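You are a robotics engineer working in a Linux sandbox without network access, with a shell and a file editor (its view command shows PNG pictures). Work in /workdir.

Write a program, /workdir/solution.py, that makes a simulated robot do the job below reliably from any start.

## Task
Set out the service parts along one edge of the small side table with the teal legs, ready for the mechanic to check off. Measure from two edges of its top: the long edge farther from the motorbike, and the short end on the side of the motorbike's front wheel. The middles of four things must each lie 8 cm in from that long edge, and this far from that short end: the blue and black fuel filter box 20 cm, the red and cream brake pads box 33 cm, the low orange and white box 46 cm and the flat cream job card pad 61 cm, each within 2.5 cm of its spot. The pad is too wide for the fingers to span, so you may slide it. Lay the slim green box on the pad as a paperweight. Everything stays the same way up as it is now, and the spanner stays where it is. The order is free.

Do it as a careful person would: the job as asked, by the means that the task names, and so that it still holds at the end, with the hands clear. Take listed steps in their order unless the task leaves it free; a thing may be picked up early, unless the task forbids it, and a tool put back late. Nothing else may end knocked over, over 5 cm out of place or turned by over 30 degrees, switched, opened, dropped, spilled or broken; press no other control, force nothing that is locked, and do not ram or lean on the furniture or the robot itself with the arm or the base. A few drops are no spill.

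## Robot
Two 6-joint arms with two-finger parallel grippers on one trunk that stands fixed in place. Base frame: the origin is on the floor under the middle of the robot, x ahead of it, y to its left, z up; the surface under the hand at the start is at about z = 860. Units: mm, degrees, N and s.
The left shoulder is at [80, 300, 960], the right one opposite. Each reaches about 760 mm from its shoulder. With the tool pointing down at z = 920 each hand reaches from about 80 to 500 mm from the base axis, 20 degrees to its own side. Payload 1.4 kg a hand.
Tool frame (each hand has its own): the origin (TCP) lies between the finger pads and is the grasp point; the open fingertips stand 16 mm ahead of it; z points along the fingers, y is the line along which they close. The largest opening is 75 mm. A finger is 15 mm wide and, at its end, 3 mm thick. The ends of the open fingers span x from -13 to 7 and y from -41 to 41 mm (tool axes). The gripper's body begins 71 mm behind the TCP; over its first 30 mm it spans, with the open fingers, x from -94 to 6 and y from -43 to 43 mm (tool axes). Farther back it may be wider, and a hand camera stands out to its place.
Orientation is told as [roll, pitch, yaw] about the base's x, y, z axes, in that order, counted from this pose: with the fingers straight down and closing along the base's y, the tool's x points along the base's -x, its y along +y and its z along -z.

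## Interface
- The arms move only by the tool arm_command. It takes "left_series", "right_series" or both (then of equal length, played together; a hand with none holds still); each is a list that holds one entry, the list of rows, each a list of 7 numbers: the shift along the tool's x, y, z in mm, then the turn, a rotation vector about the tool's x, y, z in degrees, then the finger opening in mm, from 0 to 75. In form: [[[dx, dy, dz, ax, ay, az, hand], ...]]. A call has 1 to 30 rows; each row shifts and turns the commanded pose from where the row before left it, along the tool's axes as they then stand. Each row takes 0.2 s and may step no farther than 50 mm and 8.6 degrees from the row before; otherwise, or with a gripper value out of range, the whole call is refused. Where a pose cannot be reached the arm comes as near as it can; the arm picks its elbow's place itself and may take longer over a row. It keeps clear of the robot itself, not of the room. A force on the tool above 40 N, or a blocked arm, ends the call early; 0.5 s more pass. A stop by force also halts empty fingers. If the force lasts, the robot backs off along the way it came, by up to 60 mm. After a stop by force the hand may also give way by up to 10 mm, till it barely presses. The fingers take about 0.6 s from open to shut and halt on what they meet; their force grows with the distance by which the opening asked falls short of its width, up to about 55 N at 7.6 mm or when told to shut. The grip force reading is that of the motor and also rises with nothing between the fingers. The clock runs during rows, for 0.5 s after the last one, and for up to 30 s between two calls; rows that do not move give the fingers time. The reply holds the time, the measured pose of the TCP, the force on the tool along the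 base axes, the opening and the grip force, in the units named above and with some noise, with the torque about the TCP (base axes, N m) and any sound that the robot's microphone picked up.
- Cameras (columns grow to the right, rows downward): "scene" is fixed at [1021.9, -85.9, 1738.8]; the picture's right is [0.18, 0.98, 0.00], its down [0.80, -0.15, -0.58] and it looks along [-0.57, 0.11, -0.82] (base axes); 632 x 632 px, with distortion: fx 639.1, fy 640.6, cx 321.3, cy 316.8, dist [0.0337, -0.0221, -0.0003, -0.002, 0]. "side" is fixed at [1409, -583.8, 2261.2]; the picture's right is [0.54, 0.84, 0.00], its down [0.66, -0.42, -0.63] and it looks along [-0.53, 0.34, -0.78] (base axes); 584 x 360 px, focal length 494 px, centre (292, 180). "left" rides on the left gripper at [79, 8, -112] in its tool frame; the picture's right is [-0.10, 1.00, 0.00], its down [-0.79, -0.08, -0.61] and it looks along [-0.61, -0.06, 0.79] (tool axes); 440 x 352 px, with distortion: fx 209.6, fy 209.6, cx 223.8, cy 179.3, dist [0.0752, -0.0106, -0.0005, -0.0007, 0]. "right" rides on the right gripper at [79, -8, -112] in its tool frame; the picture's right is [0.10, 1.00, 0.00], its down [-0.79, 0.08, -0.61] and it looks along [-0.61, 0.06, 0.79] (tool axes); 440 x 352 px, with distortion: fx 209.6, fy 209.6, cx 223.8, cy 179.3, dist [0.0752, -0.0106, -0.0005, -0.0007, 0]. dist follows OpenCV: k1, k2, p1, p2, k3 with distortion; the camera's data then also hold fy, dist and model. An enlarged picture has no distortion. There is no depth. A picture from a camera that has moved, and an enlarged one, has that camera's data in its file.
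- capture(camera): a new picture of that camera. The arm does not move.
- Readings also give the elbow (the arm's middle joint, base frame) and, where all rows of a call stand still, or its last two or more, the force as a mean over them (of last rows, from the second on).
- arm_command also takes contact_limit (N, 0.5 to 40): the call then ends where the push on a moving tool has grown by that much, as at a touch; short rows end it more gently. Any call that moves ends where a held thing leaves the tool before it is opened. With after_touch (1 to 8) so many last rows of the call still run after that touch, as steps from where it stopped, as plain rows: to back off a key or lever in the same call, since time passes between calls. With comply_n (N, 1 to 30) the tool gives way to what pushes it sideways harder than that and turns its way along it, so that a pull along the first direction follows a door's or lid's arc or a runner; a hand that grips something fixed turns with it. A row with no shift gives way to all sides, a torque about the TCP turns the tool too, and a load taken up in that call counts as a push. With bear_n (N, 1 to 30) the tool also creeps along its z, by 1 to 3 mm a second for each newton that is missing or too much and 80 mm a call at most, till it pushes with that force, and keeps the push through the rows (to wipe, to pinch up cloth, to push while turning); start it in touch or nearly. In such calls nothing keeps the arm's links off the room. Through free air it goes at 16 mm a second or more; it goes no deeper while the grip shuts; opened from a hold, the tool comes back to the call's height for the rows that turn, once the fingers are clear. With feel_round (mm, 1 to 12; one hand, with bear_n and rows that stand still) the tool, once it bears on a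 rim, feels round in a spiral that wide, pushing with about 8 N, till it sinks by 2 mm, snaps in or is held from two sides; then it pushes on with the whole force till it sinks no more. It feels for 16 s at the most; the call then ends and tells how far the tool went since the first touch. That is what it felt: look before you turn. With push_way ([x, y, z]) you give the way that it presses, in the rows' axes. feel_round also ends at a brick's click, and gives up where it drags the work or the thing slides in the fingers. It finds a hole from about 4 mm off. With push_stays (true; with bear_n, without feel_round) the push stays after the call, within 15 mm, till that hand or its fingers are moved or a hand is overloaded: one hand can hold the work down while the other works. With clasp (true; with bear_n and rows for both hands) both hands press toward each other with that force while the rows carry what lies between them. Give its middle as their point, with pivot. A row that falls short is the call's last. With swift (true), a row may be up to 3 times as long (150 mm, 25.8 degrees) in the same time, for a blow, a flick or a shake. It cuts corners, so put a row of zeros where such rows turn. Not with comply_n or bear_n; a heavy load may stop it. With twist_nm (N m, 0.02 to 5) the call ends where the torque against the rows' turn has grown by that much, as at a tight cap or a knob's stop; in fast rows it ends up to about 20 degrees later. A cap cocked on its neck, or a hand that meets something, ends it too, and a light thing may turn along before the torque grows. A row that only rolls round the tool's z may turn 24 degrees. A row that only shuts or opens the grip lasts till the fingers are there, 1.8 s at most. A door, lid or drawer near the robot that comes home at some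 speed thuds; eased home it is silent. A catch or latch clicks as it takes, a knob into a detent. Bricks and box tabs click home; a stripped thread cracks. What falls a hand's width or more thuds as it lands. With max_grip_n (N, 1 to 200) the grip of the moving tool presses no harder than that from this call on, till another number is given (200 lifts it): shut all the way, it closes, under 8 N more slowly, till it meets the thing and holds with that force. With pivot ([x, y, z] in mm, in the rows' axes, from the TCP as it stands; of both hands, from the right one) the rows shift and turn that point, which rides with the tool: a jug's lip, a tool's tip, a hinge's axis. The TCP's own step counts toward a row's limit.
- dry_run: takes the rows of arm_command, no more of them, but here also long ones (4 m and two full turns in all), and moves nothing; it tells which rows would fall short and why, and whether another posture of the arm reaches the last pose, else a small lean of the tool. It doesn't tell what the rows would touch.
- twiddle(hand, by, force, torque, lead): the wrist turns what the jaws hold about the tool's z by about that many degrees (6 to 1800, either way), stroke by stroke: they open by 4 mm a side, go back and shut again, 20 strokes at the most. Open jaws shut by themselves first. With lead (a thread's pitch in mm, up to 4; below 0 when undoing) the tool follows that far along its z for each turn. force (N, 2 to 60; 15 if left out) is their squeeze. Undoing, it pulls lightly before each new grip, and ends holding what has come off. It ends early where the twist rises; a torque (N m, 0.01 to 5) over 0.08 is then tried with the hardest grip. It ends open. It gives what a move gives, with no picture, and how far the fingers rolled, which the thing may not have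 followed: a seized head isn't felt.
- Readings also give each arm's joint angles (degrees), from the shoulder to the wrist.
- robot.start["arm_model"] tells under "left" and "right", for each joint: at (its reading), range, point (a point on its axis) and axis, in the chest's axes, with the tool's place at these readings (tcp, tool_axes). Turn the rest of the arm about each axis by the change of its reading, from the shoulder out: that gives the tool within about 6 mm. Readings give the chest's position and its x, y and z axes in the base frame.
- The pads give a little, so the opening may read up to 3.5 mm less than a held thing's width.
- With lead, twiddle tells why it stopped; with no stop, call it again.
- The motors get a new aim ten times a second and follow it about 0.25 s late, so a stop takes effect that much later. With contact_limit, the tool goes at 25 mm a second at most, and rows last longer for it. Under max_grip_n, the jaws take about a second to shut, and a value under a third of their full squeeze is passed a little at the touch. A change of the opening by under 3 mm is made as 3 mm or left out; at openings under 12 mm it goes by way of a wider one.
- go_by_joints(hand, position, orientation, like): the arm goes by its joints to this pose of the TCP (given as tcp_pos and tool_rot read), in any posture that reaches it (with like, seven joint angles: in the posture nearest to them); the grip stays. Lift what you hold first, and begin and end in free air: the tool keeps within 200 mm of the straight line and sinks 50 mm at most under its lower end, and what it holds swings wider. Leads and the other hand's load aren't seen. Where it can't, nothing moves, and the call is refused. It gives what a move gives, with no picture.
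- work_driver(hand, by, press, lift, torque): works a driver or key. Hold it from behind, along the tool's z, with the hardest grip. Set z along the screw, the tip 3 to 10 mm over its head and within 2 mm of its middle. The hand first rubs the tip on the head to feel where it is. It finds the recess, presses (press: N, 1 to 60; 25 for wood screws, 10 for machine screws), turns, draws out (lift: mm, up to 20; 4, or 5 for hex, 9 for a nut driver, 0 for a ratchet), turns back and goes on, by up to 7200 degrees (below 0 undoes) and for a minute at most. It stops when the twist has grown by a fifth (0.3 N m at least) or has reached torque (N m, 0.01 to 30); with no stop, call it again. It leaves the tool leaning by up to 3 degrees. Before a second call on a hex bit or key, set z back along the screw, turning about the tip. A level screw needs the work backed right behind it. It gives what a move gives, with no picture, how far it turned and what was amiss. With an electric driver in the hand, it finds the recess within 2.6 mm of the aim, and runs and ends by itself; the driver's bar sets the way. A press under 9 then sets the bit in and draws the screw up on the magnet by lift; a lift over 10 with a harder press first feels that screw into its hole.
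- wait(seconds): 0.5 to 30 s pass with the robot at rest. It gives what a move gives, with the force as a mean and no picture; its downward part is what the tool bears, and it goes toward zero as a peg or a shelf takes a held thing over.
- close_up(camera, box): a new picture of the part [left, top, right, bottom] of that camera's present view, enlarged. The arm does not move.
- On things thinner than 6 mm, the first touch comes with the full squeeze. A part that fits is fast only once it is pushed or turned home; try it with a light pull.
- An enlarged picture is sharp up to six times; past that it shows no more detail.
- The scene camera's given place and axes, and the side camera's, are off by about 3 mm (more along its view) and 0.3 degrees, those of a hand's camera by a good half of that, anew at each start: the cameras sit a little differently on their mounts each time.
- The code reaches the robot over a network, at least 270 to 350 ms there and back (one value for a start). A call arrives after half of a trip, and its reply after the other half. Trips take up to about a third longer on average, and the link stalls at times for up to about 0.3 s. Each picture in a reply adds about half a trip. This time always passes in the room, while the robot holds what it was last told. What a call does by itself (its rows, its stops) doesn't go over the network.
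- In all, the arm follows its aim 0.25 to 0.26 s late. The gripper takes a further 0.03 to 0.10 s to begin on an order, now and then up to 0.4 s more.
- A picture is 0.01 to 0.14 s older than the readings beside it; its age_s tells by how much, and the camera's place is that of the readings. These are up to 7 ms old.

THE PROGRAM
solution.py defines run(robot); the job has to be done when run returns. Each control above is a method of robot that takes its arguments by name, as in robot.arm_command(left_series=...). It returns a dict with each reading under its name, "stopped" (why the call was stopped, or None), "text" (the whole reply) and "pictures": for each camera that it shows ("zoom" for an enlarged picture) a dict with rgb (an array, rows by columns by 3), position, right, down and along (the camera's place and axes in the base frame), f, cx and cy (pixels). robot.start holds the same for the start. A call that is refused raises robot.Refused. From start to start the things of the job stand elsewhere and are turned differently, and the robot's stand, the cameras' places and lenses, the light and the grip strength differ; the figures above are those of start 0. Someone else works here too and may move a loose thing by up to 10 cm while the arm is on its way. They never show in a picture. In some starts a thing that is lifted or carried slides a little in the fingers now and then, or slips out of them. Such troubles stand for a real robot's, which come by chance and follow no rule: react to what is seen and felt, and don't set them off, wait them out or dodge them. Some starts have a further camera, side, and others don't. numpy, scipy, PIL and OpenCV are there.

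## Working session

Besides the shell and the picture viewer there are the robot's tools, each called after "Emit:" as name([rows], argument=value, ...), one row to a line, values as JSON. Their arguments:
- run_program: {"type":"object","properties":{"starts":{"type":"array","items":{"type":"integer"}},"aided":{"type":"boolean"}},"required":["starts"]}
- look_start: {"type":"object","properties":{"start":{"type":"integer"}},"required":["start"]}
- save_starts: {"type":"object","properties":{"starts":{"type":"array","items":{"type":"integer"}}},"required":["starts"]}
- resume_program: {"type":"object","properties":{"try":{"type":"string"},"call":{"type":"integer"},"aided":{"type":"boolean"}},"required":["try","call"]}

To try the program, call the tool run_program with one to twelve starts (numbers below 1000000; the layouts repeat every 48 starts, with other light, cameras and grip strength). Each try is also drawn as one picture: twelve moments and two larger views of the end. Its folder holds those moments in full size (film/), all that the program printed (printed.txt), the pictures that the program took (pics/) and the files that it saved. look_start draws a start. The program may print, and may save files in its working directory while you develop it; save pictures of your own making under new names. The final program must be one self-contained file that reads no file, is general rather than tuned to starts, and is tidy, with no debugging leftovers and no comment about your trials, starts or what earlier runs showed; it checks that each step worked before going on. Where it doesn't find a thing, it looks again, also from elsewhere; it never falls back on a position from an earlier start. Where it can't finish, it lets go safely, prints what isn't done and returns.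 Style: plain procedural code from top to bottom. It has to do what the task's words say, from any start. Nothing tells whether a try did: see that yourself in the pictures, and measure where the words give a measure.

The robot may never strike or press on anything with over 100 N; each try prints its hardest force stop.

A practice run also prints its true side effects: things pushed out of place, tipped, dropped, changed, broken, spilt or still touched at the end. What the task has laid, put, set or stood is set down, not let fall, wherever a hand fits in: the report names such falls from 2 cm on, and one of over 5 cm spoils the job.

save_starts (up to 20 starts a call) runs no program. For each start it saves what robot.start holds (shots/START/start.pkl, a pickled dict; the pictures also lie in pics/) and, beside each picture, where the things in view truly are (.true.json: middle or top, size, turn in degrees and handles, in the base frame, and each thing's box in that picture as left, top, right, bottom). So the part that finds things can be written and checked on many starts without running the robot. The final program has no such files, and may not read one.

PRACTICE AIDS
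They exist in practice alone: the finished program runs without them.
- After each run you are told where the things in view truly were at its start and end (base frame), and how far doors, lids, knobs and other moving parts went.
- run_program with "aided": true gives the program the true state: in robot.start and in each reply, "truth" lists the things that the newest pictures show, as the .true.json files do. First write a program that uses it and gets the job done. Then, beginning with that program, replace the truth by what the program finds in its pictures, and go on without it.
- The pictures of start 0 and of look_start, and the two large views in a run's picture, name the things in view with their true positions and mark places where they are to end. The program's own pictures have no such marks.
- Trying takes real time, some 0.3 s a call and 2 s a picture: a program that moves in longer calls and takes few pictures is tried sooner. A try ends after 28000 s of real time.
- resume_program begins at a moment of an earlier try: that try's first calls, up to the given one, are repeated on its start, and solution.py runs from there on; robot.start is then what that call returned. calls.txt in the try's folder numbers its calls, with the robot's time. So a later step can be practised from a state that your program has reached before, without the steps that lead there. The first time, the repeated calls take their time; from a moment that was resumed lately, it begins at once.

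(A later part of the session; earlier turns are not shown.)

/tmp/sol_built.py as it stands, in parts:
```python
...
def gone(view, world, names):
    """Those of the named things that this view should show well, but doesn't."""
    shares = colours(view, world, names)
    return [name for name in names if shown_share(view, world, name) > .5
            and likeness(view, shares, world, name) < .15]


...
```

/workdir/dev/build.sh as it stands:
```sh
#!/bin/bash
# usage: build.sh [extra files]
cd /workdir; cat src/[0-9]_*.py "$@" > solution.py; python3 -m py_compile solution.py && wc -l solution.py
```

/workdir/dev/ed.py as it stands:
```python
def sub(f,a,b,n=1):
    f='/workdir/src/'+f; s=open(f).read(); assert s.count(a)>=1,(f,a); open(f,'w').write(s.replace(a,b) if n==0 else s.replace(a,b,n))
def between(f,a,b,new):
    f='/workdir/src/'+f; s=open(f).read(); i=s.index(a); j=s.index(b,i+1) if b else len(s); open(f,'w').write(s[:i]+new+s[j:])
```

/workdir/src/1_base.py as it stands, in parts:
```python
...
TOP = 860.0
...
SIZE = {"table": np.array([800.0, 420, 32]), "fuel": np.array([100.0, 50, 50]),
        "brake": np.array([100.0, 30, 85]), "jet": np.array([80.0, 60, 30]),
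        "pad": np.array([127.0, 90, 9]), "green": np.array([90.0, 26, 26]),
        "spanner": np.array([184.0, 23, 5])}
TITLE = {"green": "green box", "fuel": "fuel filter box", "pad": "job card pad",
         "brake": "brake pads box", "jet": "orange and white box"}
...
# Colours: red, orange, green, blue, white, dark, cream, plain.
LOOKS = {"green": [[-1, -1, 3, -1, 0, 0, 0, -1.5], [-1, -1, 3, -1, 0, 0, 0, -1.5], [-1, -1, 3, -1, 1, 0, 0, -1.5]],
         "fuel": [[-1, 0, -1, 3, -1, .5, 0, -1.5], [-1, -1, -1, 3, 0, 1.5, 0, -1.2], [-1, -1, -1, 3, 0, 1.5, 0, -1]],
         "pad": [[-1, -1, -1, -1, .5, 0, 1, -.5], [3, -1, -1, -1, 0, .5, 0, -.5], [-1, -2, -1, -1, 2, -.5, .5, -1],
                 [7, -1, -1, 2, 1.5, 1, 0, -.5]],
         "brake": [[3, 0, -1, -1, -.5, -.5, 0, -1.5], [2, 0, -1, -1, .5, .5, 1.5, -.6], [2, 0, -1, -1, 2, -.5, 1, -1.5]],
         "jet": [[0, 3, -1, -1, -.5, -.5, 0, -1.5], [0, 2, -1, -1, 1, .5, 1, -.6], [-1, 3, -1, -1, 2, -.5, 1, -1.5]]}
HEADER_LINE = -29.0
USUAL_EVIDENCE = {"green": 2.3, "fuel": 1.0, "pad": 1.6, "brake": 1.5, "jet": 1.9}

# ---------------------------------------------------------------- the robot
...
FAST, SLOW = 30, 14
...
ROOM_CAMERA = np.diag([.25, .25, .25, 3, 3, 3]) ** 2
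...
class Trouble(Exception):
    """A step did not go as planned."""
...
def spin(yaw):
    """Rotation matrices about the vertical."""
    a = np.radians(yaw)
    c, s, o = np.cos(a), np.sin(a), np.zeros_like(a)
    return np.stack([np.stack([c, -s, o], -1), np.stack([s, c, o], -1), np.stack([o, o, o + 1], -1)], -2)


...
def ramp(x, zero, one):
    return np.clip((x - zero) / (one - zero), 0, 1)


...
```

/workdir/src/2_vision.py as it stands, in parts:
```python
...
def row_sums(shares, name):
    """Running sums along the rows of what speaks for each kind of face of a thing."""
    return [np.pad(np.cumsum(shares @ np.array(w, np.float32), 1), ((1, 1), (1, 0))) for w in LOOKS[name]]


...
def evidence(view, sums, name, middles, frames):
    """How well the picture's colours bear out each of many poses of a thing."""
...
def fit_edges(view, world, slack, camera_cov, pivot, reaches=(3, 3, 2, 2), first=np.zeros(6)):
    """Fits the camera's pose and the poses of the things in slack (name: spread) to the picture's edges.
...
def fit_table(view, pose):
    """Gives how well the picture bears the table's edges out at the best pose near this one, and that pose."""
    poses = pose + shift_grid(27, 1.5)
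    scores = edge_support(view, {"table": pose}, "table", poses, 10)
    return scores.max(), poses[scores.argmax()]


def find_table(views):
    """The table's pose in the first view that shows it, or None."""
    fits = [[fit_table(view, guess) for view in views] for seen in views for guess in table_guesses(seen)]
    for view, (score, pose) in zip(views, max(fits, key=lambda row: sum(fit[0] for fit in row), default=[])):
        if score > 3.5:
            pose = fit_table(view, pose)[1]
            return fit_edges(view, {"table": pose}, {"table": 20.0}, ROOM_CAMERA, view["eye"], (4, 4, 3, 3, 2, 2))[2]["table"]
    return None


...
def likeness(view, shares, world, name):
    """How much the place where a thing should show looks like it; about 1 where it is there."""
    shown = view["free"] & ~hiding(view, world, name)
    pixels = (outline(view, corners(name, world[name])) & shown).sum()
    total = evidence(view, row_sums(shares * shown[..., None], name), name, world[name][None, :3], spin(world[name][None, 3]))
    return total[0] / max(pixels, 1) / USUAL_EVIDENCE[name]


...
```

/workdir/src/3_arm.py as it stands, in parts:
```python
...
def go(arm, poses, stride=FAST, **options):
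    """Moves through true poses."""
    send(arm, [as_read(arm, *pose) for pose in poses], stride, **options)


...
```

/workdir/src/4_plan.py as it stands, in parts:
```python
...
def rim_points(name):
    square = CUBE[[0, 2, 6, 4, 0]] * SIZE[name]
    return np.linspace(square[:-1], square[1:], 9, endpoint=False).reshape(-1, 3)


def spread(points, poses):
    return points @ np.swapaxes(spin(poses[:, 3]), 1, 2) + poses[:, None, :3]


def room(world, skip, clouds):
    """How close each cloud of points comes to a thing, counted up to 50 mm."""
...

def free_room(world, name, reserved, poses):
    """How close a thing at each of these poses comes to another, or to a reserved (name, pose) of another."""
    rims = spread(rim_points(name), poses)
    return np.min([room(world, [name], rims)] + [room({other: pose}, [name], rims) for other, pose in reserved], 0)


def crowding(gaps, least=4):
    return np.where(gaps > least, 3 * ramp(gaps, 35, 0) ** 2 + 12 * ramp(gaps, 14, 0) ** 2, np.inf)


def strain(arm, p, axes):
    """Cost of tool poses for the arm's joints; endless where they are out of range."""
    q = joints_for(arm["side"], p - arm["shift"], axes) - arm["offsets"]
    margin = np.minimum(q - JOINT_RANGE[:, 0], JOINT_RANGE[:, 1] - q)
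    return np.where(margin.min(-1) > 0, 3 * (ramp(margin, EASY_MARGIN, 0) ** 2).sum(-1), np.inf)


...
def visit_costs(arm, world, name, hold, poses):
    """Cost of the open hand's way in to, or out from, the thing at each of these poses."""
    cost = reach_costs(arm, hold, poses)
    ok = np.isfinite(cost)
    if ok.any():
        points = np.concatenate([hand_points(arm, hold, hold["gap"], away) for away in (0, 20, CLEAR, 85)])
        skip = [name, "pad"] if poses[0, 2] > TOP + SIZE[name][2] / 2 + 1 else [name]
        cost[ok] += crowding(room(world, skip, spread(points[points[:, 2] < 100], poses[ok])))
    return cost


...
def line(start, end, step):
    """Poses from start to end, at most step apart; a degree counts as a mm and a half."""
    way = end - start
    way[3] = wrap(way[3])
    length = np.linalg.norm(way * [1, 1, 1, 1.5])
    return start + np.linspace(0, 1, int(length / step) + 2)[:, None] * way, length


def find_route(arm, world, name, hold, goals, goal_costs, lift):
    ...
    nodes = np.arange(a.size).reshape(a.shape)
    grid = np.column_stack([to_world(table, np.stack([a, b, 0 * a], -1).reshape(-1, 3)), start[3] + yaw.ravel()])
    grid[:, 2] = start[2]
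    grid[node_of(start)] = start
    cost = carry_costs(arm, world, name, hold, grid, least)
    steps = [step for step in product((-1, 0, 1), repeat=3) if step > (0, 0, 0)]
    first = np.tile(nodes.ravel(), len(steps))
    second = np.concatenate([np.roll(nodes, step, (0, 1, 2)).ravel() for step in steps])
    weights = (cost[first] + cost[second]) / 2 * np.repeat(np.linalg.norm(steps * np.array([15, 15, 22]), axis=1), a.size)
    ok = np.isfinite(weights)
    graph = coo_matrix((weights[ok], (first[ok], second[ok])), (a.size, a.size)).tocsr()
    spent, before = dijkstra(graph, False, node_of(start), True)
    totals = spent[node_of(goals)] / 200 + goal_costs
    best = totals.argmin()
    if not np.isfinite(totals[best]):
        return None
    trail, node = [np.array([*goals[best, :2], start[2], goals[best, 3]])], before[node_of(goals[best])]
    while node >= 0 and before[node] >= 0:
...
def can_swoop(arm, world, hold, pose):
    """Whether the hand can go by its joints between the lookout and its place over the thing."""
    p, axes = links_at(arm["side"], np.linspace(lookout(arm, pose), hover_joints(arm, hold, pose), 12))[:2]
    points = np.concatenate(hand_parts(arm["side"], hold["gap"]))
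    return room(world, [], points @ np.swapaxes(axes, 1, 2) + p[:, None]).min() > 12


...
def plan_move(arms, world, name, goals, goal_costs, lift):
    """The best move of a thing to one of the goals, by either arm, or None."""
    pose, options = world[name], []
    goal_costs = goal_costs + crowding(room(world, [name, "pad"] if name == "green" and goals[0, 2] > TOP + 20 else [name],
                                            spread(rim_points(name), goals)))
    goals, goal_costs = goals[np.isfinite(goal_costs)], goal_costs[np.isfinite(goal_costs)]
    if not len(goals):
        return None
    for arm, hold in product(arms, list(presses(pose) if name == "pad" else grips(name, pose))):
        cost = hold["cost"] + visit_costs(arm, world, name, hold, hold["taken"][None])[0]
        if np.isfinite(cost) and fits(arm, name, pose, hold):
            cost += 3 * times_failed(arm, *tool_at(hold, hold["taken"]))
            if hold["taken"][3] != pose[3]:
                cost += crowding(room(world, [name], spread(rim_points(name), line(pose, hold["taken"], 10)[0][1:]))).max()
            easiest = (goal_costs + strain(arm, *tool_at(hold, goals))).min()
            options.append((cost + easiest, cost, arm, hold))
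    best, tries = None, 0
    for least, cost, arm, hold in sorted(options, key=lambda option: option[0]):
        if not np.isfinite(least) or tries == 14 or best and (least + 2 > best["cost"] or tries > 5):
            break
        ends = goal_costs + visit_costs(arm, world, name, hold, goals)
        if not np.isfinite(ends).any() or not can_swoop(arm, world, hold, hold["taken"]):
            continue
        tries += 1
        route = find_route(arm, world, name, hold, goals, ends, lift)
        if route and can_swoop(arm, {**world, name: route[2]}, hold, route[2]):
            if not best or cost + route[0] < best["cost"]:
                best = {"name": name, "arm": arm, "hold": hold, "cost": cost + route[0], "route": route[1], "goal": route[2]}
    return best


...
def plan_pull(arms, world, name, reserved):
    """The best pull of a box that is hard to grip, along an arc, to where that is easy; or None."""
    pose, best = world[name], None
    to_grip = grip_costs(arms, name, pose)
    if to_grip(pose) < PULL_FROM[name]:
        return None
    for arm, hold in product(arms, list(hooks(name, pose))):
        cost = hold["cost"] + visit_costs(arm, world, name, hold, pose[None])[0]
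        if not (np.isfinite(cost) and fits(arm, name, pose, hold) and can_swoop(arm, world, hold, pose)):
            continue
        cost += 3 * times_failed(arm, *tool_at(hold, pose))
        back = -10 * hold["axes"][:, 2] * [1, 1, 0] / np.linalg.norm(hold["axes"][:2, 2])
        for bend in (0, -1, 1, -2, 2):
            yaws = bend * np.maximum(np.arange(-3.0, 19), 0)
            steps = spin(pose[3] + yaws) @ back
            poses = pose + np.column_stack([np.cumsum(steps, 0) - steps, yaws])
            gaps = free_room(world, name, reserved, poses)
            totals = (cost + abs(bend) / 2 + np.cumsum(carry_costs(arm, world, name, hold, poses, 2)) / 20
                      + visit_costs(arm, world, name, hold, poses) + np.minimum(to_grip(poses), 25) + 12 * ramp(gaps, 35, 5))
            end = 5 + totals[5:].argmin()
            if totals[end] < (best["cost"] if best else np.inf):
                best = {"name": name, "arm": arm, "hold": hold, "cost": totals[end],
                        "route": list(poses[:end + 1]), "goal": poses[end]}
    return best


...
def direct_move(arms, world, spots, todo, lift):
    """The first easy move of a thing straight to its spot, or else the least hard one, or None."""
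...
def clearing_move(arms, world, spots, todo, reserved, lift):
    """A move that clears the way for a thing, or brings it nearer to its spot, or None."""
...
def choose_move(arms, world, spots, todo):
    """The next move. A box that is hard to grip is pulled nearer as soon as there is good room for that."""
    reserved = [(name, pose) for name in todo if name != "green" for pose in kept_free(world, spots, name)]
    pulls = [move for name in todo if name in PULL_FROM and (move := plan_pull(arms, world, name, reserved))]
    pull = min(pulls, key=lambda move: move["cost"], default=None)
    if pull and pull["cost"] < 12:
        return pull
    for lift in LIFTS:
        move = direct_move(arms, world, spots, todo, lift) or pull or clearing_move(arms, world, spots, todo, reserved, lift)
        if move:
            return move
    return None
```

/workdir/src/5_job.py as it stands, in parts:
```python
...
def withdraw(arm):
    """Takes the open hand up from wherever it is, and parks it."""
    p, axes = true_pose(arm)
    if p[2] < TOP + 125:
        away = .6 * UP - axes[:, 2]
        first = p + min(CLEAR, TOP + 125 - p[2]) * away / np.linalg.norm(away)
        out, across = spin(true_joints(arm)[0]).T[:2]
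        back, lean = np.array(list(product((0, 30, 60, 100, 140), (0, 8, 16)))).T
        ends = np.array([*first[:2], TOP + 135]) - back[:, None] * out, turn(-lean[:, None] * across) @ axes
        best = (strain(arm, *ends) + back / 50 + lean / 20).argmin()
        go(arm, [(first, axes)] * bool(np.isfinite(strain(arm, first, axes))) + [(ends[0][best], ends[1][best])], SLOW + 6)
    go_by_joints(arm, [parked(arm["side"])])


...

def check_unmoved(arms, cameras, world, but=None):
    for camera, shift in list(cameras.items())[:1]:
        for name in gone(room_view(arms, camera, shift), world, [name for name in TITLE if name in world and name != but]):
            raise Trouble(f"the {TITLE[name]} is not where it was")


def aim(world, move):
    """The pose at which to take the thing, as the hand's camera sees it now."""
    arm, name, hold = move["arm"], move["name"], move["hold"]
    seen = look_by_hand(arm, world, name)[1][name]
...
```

```bash
cd /workdir && cat > /tmp/ed5.py <<'E'
import sys; sys.path.insert(0,'dev')
from ed import *
between('1_base.py','LOOKS = {','HEADER_LINE =','''LOOKS = {
    "green": [[-1, -1, 3, -1, 0, 0, 0, -1.5], [-1, -1, 3, -1, 0, 0, 0, -1.5], [-1, -1, 3, -1, 1, 0, 0, -1.5]],
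    "fuel": [[-1, 0, -1, 3, -1, .5, 0, -1.5], [-1, -1, -1, 3, 0, 1.5, 0, -1.2], [-1, -1, -1, 3, 0, 1.5, 0, -1]],
    "pad": [[-1, -1, -1, -1, .5, 0, 1, -.5], [3, -1, -1, -1, 0, .5, 0, -.5], [-1, -2, -1, -1, 2, -.5, .5, -1],
            [7, -1, -1, 2, 1.5, 1, 0, -.5]],
    "brake": [[3, 0, -1, -1, -.5, -.5, 0, -1.5], [2, 0, -1, -1, .5, .5, 1.5, -.6], [2, 0, -1, -1, 2, -.5, 1, -1.5]],
    "jet": [[0, 3, -1, -1, -.5, -.5, 0, -1.5], [0, 2, -1, -1, 1, .5, 1, -.6], [-1, 3, -1, -1, 2, -.5, 1, -1.5]],
}
''')
sub('2_vision.py','''            pose = fit_table(view, pose)[1]
            return fit_edges(view, {"table": pose}, {"table": 20.0}, ROOM_CAMERA, view["eye"], (4, 4, 3, 3, 2, 2))[2]["table"]''','''            world = {"table": fit_table(view, pose)[1]}
            return fit_edges(view, world, {"table": 20.0}, ROOM_CAMERA, view["eye"], (4, 4, 3, 3, 2, 2))[2]["table"]''')
sub('2_vision.py','''    total = evidence(view, row_sums(shares * shown[..., None], name), name, world[name][None, :3], spin(world[name][None, 3]))
    return total[0] /''','''    sums, poses = row_sums(shares * shown[..., None], name), world[name][None]
    return evidence(view, sums, name, poses[:, :3], spin(poses[:, 3]))[0] /''')
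sub('4_plan.py','''    weights = (cost[first] + cost[second]) / 2 * np.repeat(np.linalg.norm(steps * np.array([15, 15, 22]), axis=1), a.size)
''','''    lengths = np.linalg.norm(steps * np.array([15, 15, 22]), axis=1)
    weights = (cost[first] + cost[second]) / 2 * np.repeat(lengths, a.size)
''')
sub('4_plan.py','''def crowding(''','''def thing_room(world, name, poses):
    """How close a thing at each of these poses comes to another; what it would rest on doesn't count."""
    return room(world, bears(name, poses), spread(rim_points(name), poses))


def crowding(''')
sub('4_plan.py','''def free_room(''','''def bears(name, poses):
    """The thing and, where it is raised at these poses, the pad under it."""
    return [name, "pad"] if poses[0, 2] > TOP + SIZE[name][2] / 2 + 1 else [name]


def free_room(''')
sub('4_plan.py','''        skip = [name, "pad"] if poses[0, 2] > TOP + SIZE[name][2] / 2 + 1 else [name]
        cost[ok] += crowding(room(world, skip, spread(points[points[:, 2] < 100], poses[ok])))''','''        cost[ok] += crowding(room(world, bears(name, poses), spread(points[points[:, 2] < 100], poses[ok])))''')
between('4_plan.py','    goal_costs = goal_costs + crowding(room','    goals, goal_costs = goals[','''    goal_costs = goal_costs + crowding(thing_room(world, name, goals))
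''')
sub('4_plan.py','''crowding(room(world, [name], spread(rim_points(name), line(pose, hold["taken"], 10)[0][1:]))).max()''','''crowding(thing_room(world, name, line(pose, hold["taken"], 10)[0][1:])).max()''')
sub('4_plan.py','''        if route and can_swoop(arm, {**world, name: route[2]}, hold, route[2]):
            if not best or cost + route[0] < best["cost"]:
                best = {"name": name, "arm": arm, "hold": hold, "cost": cost + route[0], "route": route[1], "goal": route[2]}
''','''        if route:
            extra, bends, goal = route
            if can_swoop(arm, {**world, name: goal}, hold, goal) and (not best or cost + extra < best["cost"]):
                best = {"name": name, "arm": arm, "hold": hold, "cost": cost + extra, "route": bends, "goal": goal}
''')
sub('4_plan.py','''                      + visit_costs(arm, world, name, hold, poses) + np.minimum(to_grip(poses), 25) + 12 * ramp(gaps, 35, 5))''','''                      + visit_costs(arm, world, name, hold, poses) + np.minimum(to_grip(poses), 25)
                      + 12 * ramp(gaps, 35, 5))''')
sub('4_plan.py','''        move = direct_move(arms, world, spots, todo, lift) or pull or clearing_move(arms, world, spots, todo, reserved, lift)''','''        move = (direct_move(arms, world, spots, todo, lift) or pull
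                or clearing_move(arms, world, spots, todo, reserved, lift))''')
sub('5_job.py','''        go(arm, [(first, axes)] * bool(np.isfinite(strain(arm, first, axes))) + [(ends[0][best], ends[1][best])], SLOW + 6)''','''        by_way_of = [(first, axes)] if np.isfinite(strain(arm, first, axes)) else []
        go(arm, by_way_of + [(ends[0][best], ends[1][best])], SLOW + 6)''')
between('5_job.py','def check_unmoved','def aim','''def check_unmoved(arms, cameras, world, but=None):
    """Looks with a fixed camera whether the things still stand where the move was planned for."""
    if cameras:
        view = room_view(arms, *next(iter(cameras.items())))
        if names := gone(view, world, [name for name in TITLE if name in world and name != but]):
            raise Trouble(f"the {TITLE[names[0]]} is not where it was")


''')
sub('4_plan.py','def bears(','def with_support(')
sub('4_plan.py','bears(name, poses)','with_support(name, poses)',0)
E
python3 /tmp/ed5.py && dev/build.sh;  grep -v "# DEBUG" <(cat src/[1-5]_*.py) | awk 'length>120{print NR": "length": "$0}'
cat > dev/blind.py <<'E'

_room_view=room_view
def room_view(*a,**k):
    v=_room_view(*a,**k); v['free']=v['free']&False; v['free'][:40,:40]=True; return v
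E
dev/build.sh dev/blind.py
```

```text
1545 solution.py
1549 solution.py
```

Emit:
run_program(starts=[0,9,30], aided=true)

```text
start 0: the program ran to its end; ended at 1768 s after 639 calls; force stops 4, the hardest at 40 N; side effects: none; picture: runs/020_start0/film.png
truly, at the start (base frame, mm): job card pad middle [382.0, 1.0, 864.0], turned -90.0 degrees; side table top top [550.0, 0.0, 860.0], turned 90.0 degrees; jet kit box middle [509.0, 58.0, 875.0], turned 164.0 degrees; spark plug box middle [644.0, 261.0, 873.0], turned 63.0 degrees; fuel filter box middle [597.0, -151.0, 885.0], turned 0.0 degrees; brake pads box middle [570.0, -294.0, 902.0], turned -90.0 degrees; 12 mm spanner middle [680.0, 1.0, 863.0], turned -90.0 degrees
truly, at the end (base frame, mm): job card pad middle [419.0, 213.0, 864.0], turned -90.0 degrees; side table top top [550.0, 0.0, 860.0], turned 90.0 degrees; jet kit box middle [410.0, 65.0, 875.0], turned 180.0 degrees; spark plug box middle [645.0, 261.0, 873.0], turned 63.0 degrees; fuel filter box middle [410.0, -197.0, 885.0], turned 0.0 degrees; brake pads box middle [418.0, -65.0, 902.0], turned 179.0 degrees
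Trying again: the left arm stopped: stopped in row 1 (left hand): the force on the tool passed its limit at 40 N (the readings are from after the stop); the commanded pose is now the measured one
Trying again: the hand can't get down round the green box
Trying again: the hand can't get down round the green box
Trying again: the hand can't get down round the orange and white box
Trying again: the fuel filter box is not where it was
Trying again: the hand can't get down round the green box
Trying again: the green box is not where it was
Trying again: the hand can't get down round the green box
Trying again: the hand can't get down round the green box
Trying again: the fuel filter box is not where it was
Trying again: the hand can't get down round the green box
Trying again: the hand can't get down round the green box
Trying again: the green box is not where it was
the left arm stopped: stopped in row 3 (left hand): the force on the tool passed its limit at 40 N (the readings are from after the stop); the commanded pose is now the measured one
Trying again: the hand can't get down round the green box
Trying again: the left arm stopped: stopped in row 1 (left hand): the force on the tool passed its limit at 40 N (the readings are from after the stop); the commanded pose is now the measured one
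Trying again: the left arm stopped: stopped in row 1 (left hand): the force on the tool passed its limit at 40 N (the readings are from after the stop); the commanded pose is now the measured one
Not in place: green box

start 9: the program ran to its end; ended at 1876 s after 696 calls; force stops 0; side effects: none; picture: runs/020_start9/film.png
truly, at the start (base frame, mm): job card pad middle [389.0, 229.0, 864.0], turned -90.0 degrees; side table top top [500.0, 50.0, 860.0], turned 90.0 degrees; jet kit box middle [545.0, 347.0, 875.0], turned 167.0 degrees; spark plug box middle [421.0, 407.0, 873.0], turned 72.0 degrees; fuel filter box middle [553.0, 93.0, 885.0], turned 0.0 degrees; brake pads box middle [587.0, -98.0, 902.0], turned -90.0 degrees; 12 mm spanner middle [660.0, 175.0, 863.0], turned -90.0 degrees
truly, at the end (base frame, mm): job card pad middle [384.0, 235.0, 864.0], turned -91.0 degrees; side table top top [500.0, 50.0, 860.0], turned 90.0 degrees; jet kit box middle [378.0, 109.0, 875.0], turned -179.0 degrees; spark plug box middle [388.0, 233.0, 882.0], turned -1.0 degrees; fuel filter box middle [373.0, -122.0, 885.0], turned -88.0 degrees; brake pads box middle [370.0, 10.0, 902.0], turned 3.0 degrees
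Trying again: the orange and white box is not where it was
Trying again: the orange and white box is not where it was
Trying again: the orange and white box is not where it was
Trying again: the orange and white box is not where it was
Trying again: the green box is not where it was
Trying again: the green box is not where it was
Trying again: the fuel filter box is not where it was
Trying again: the orange and white box is not where it was
Trying again: the orange and white box is not where it was
Trying again: the green box is not where it was
Not in place: job card pad, green box, orange and white box

start 30: the program ran to its end; ended at 1045 s after 409 calls; force stops 0; side effects: none; picture: runs/020_start30/film.png
truly, at the start (base frame, mm): job card pad middle [415.0, 431.0, 864.0], turned -90.0 degrees; side table top top [550.0, 150.0, 860.0], turned 90.0 degrees; jet kit box middle [536.0, 328.0, 875.0], turned 73.0 degrees; spark plug box middle [580.0, 469.0, 873.0], turned 41.0 degrees; fuel filter box middle [582.0, 229.0, 885.0], turned 0.0 degrees; brake pads box middle [595.0, 78.0, 902.0], turned -90.0 degrees
truly, at the end (base frame, mm): job card pad middle [415.0, 431.0, 864.0], turned -90.0 degrees; side table top top [550.0, 150.0, 860.0], turned 90.0 degrees; jet kit box middle [403.0, 210.0, 875.0], turned -3.0 degrees; spark plug box middle [580.0, 469.0, 873.0], turned 41.0 degrees; fuel filter box middle [398.0, -48.0, 885.0], turned -3.0 degrees; brake pads box middle [406.0, 83.0, 902.0], turned -1.0 degrees
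Not in place: job card pad, green box, orange and white box
```

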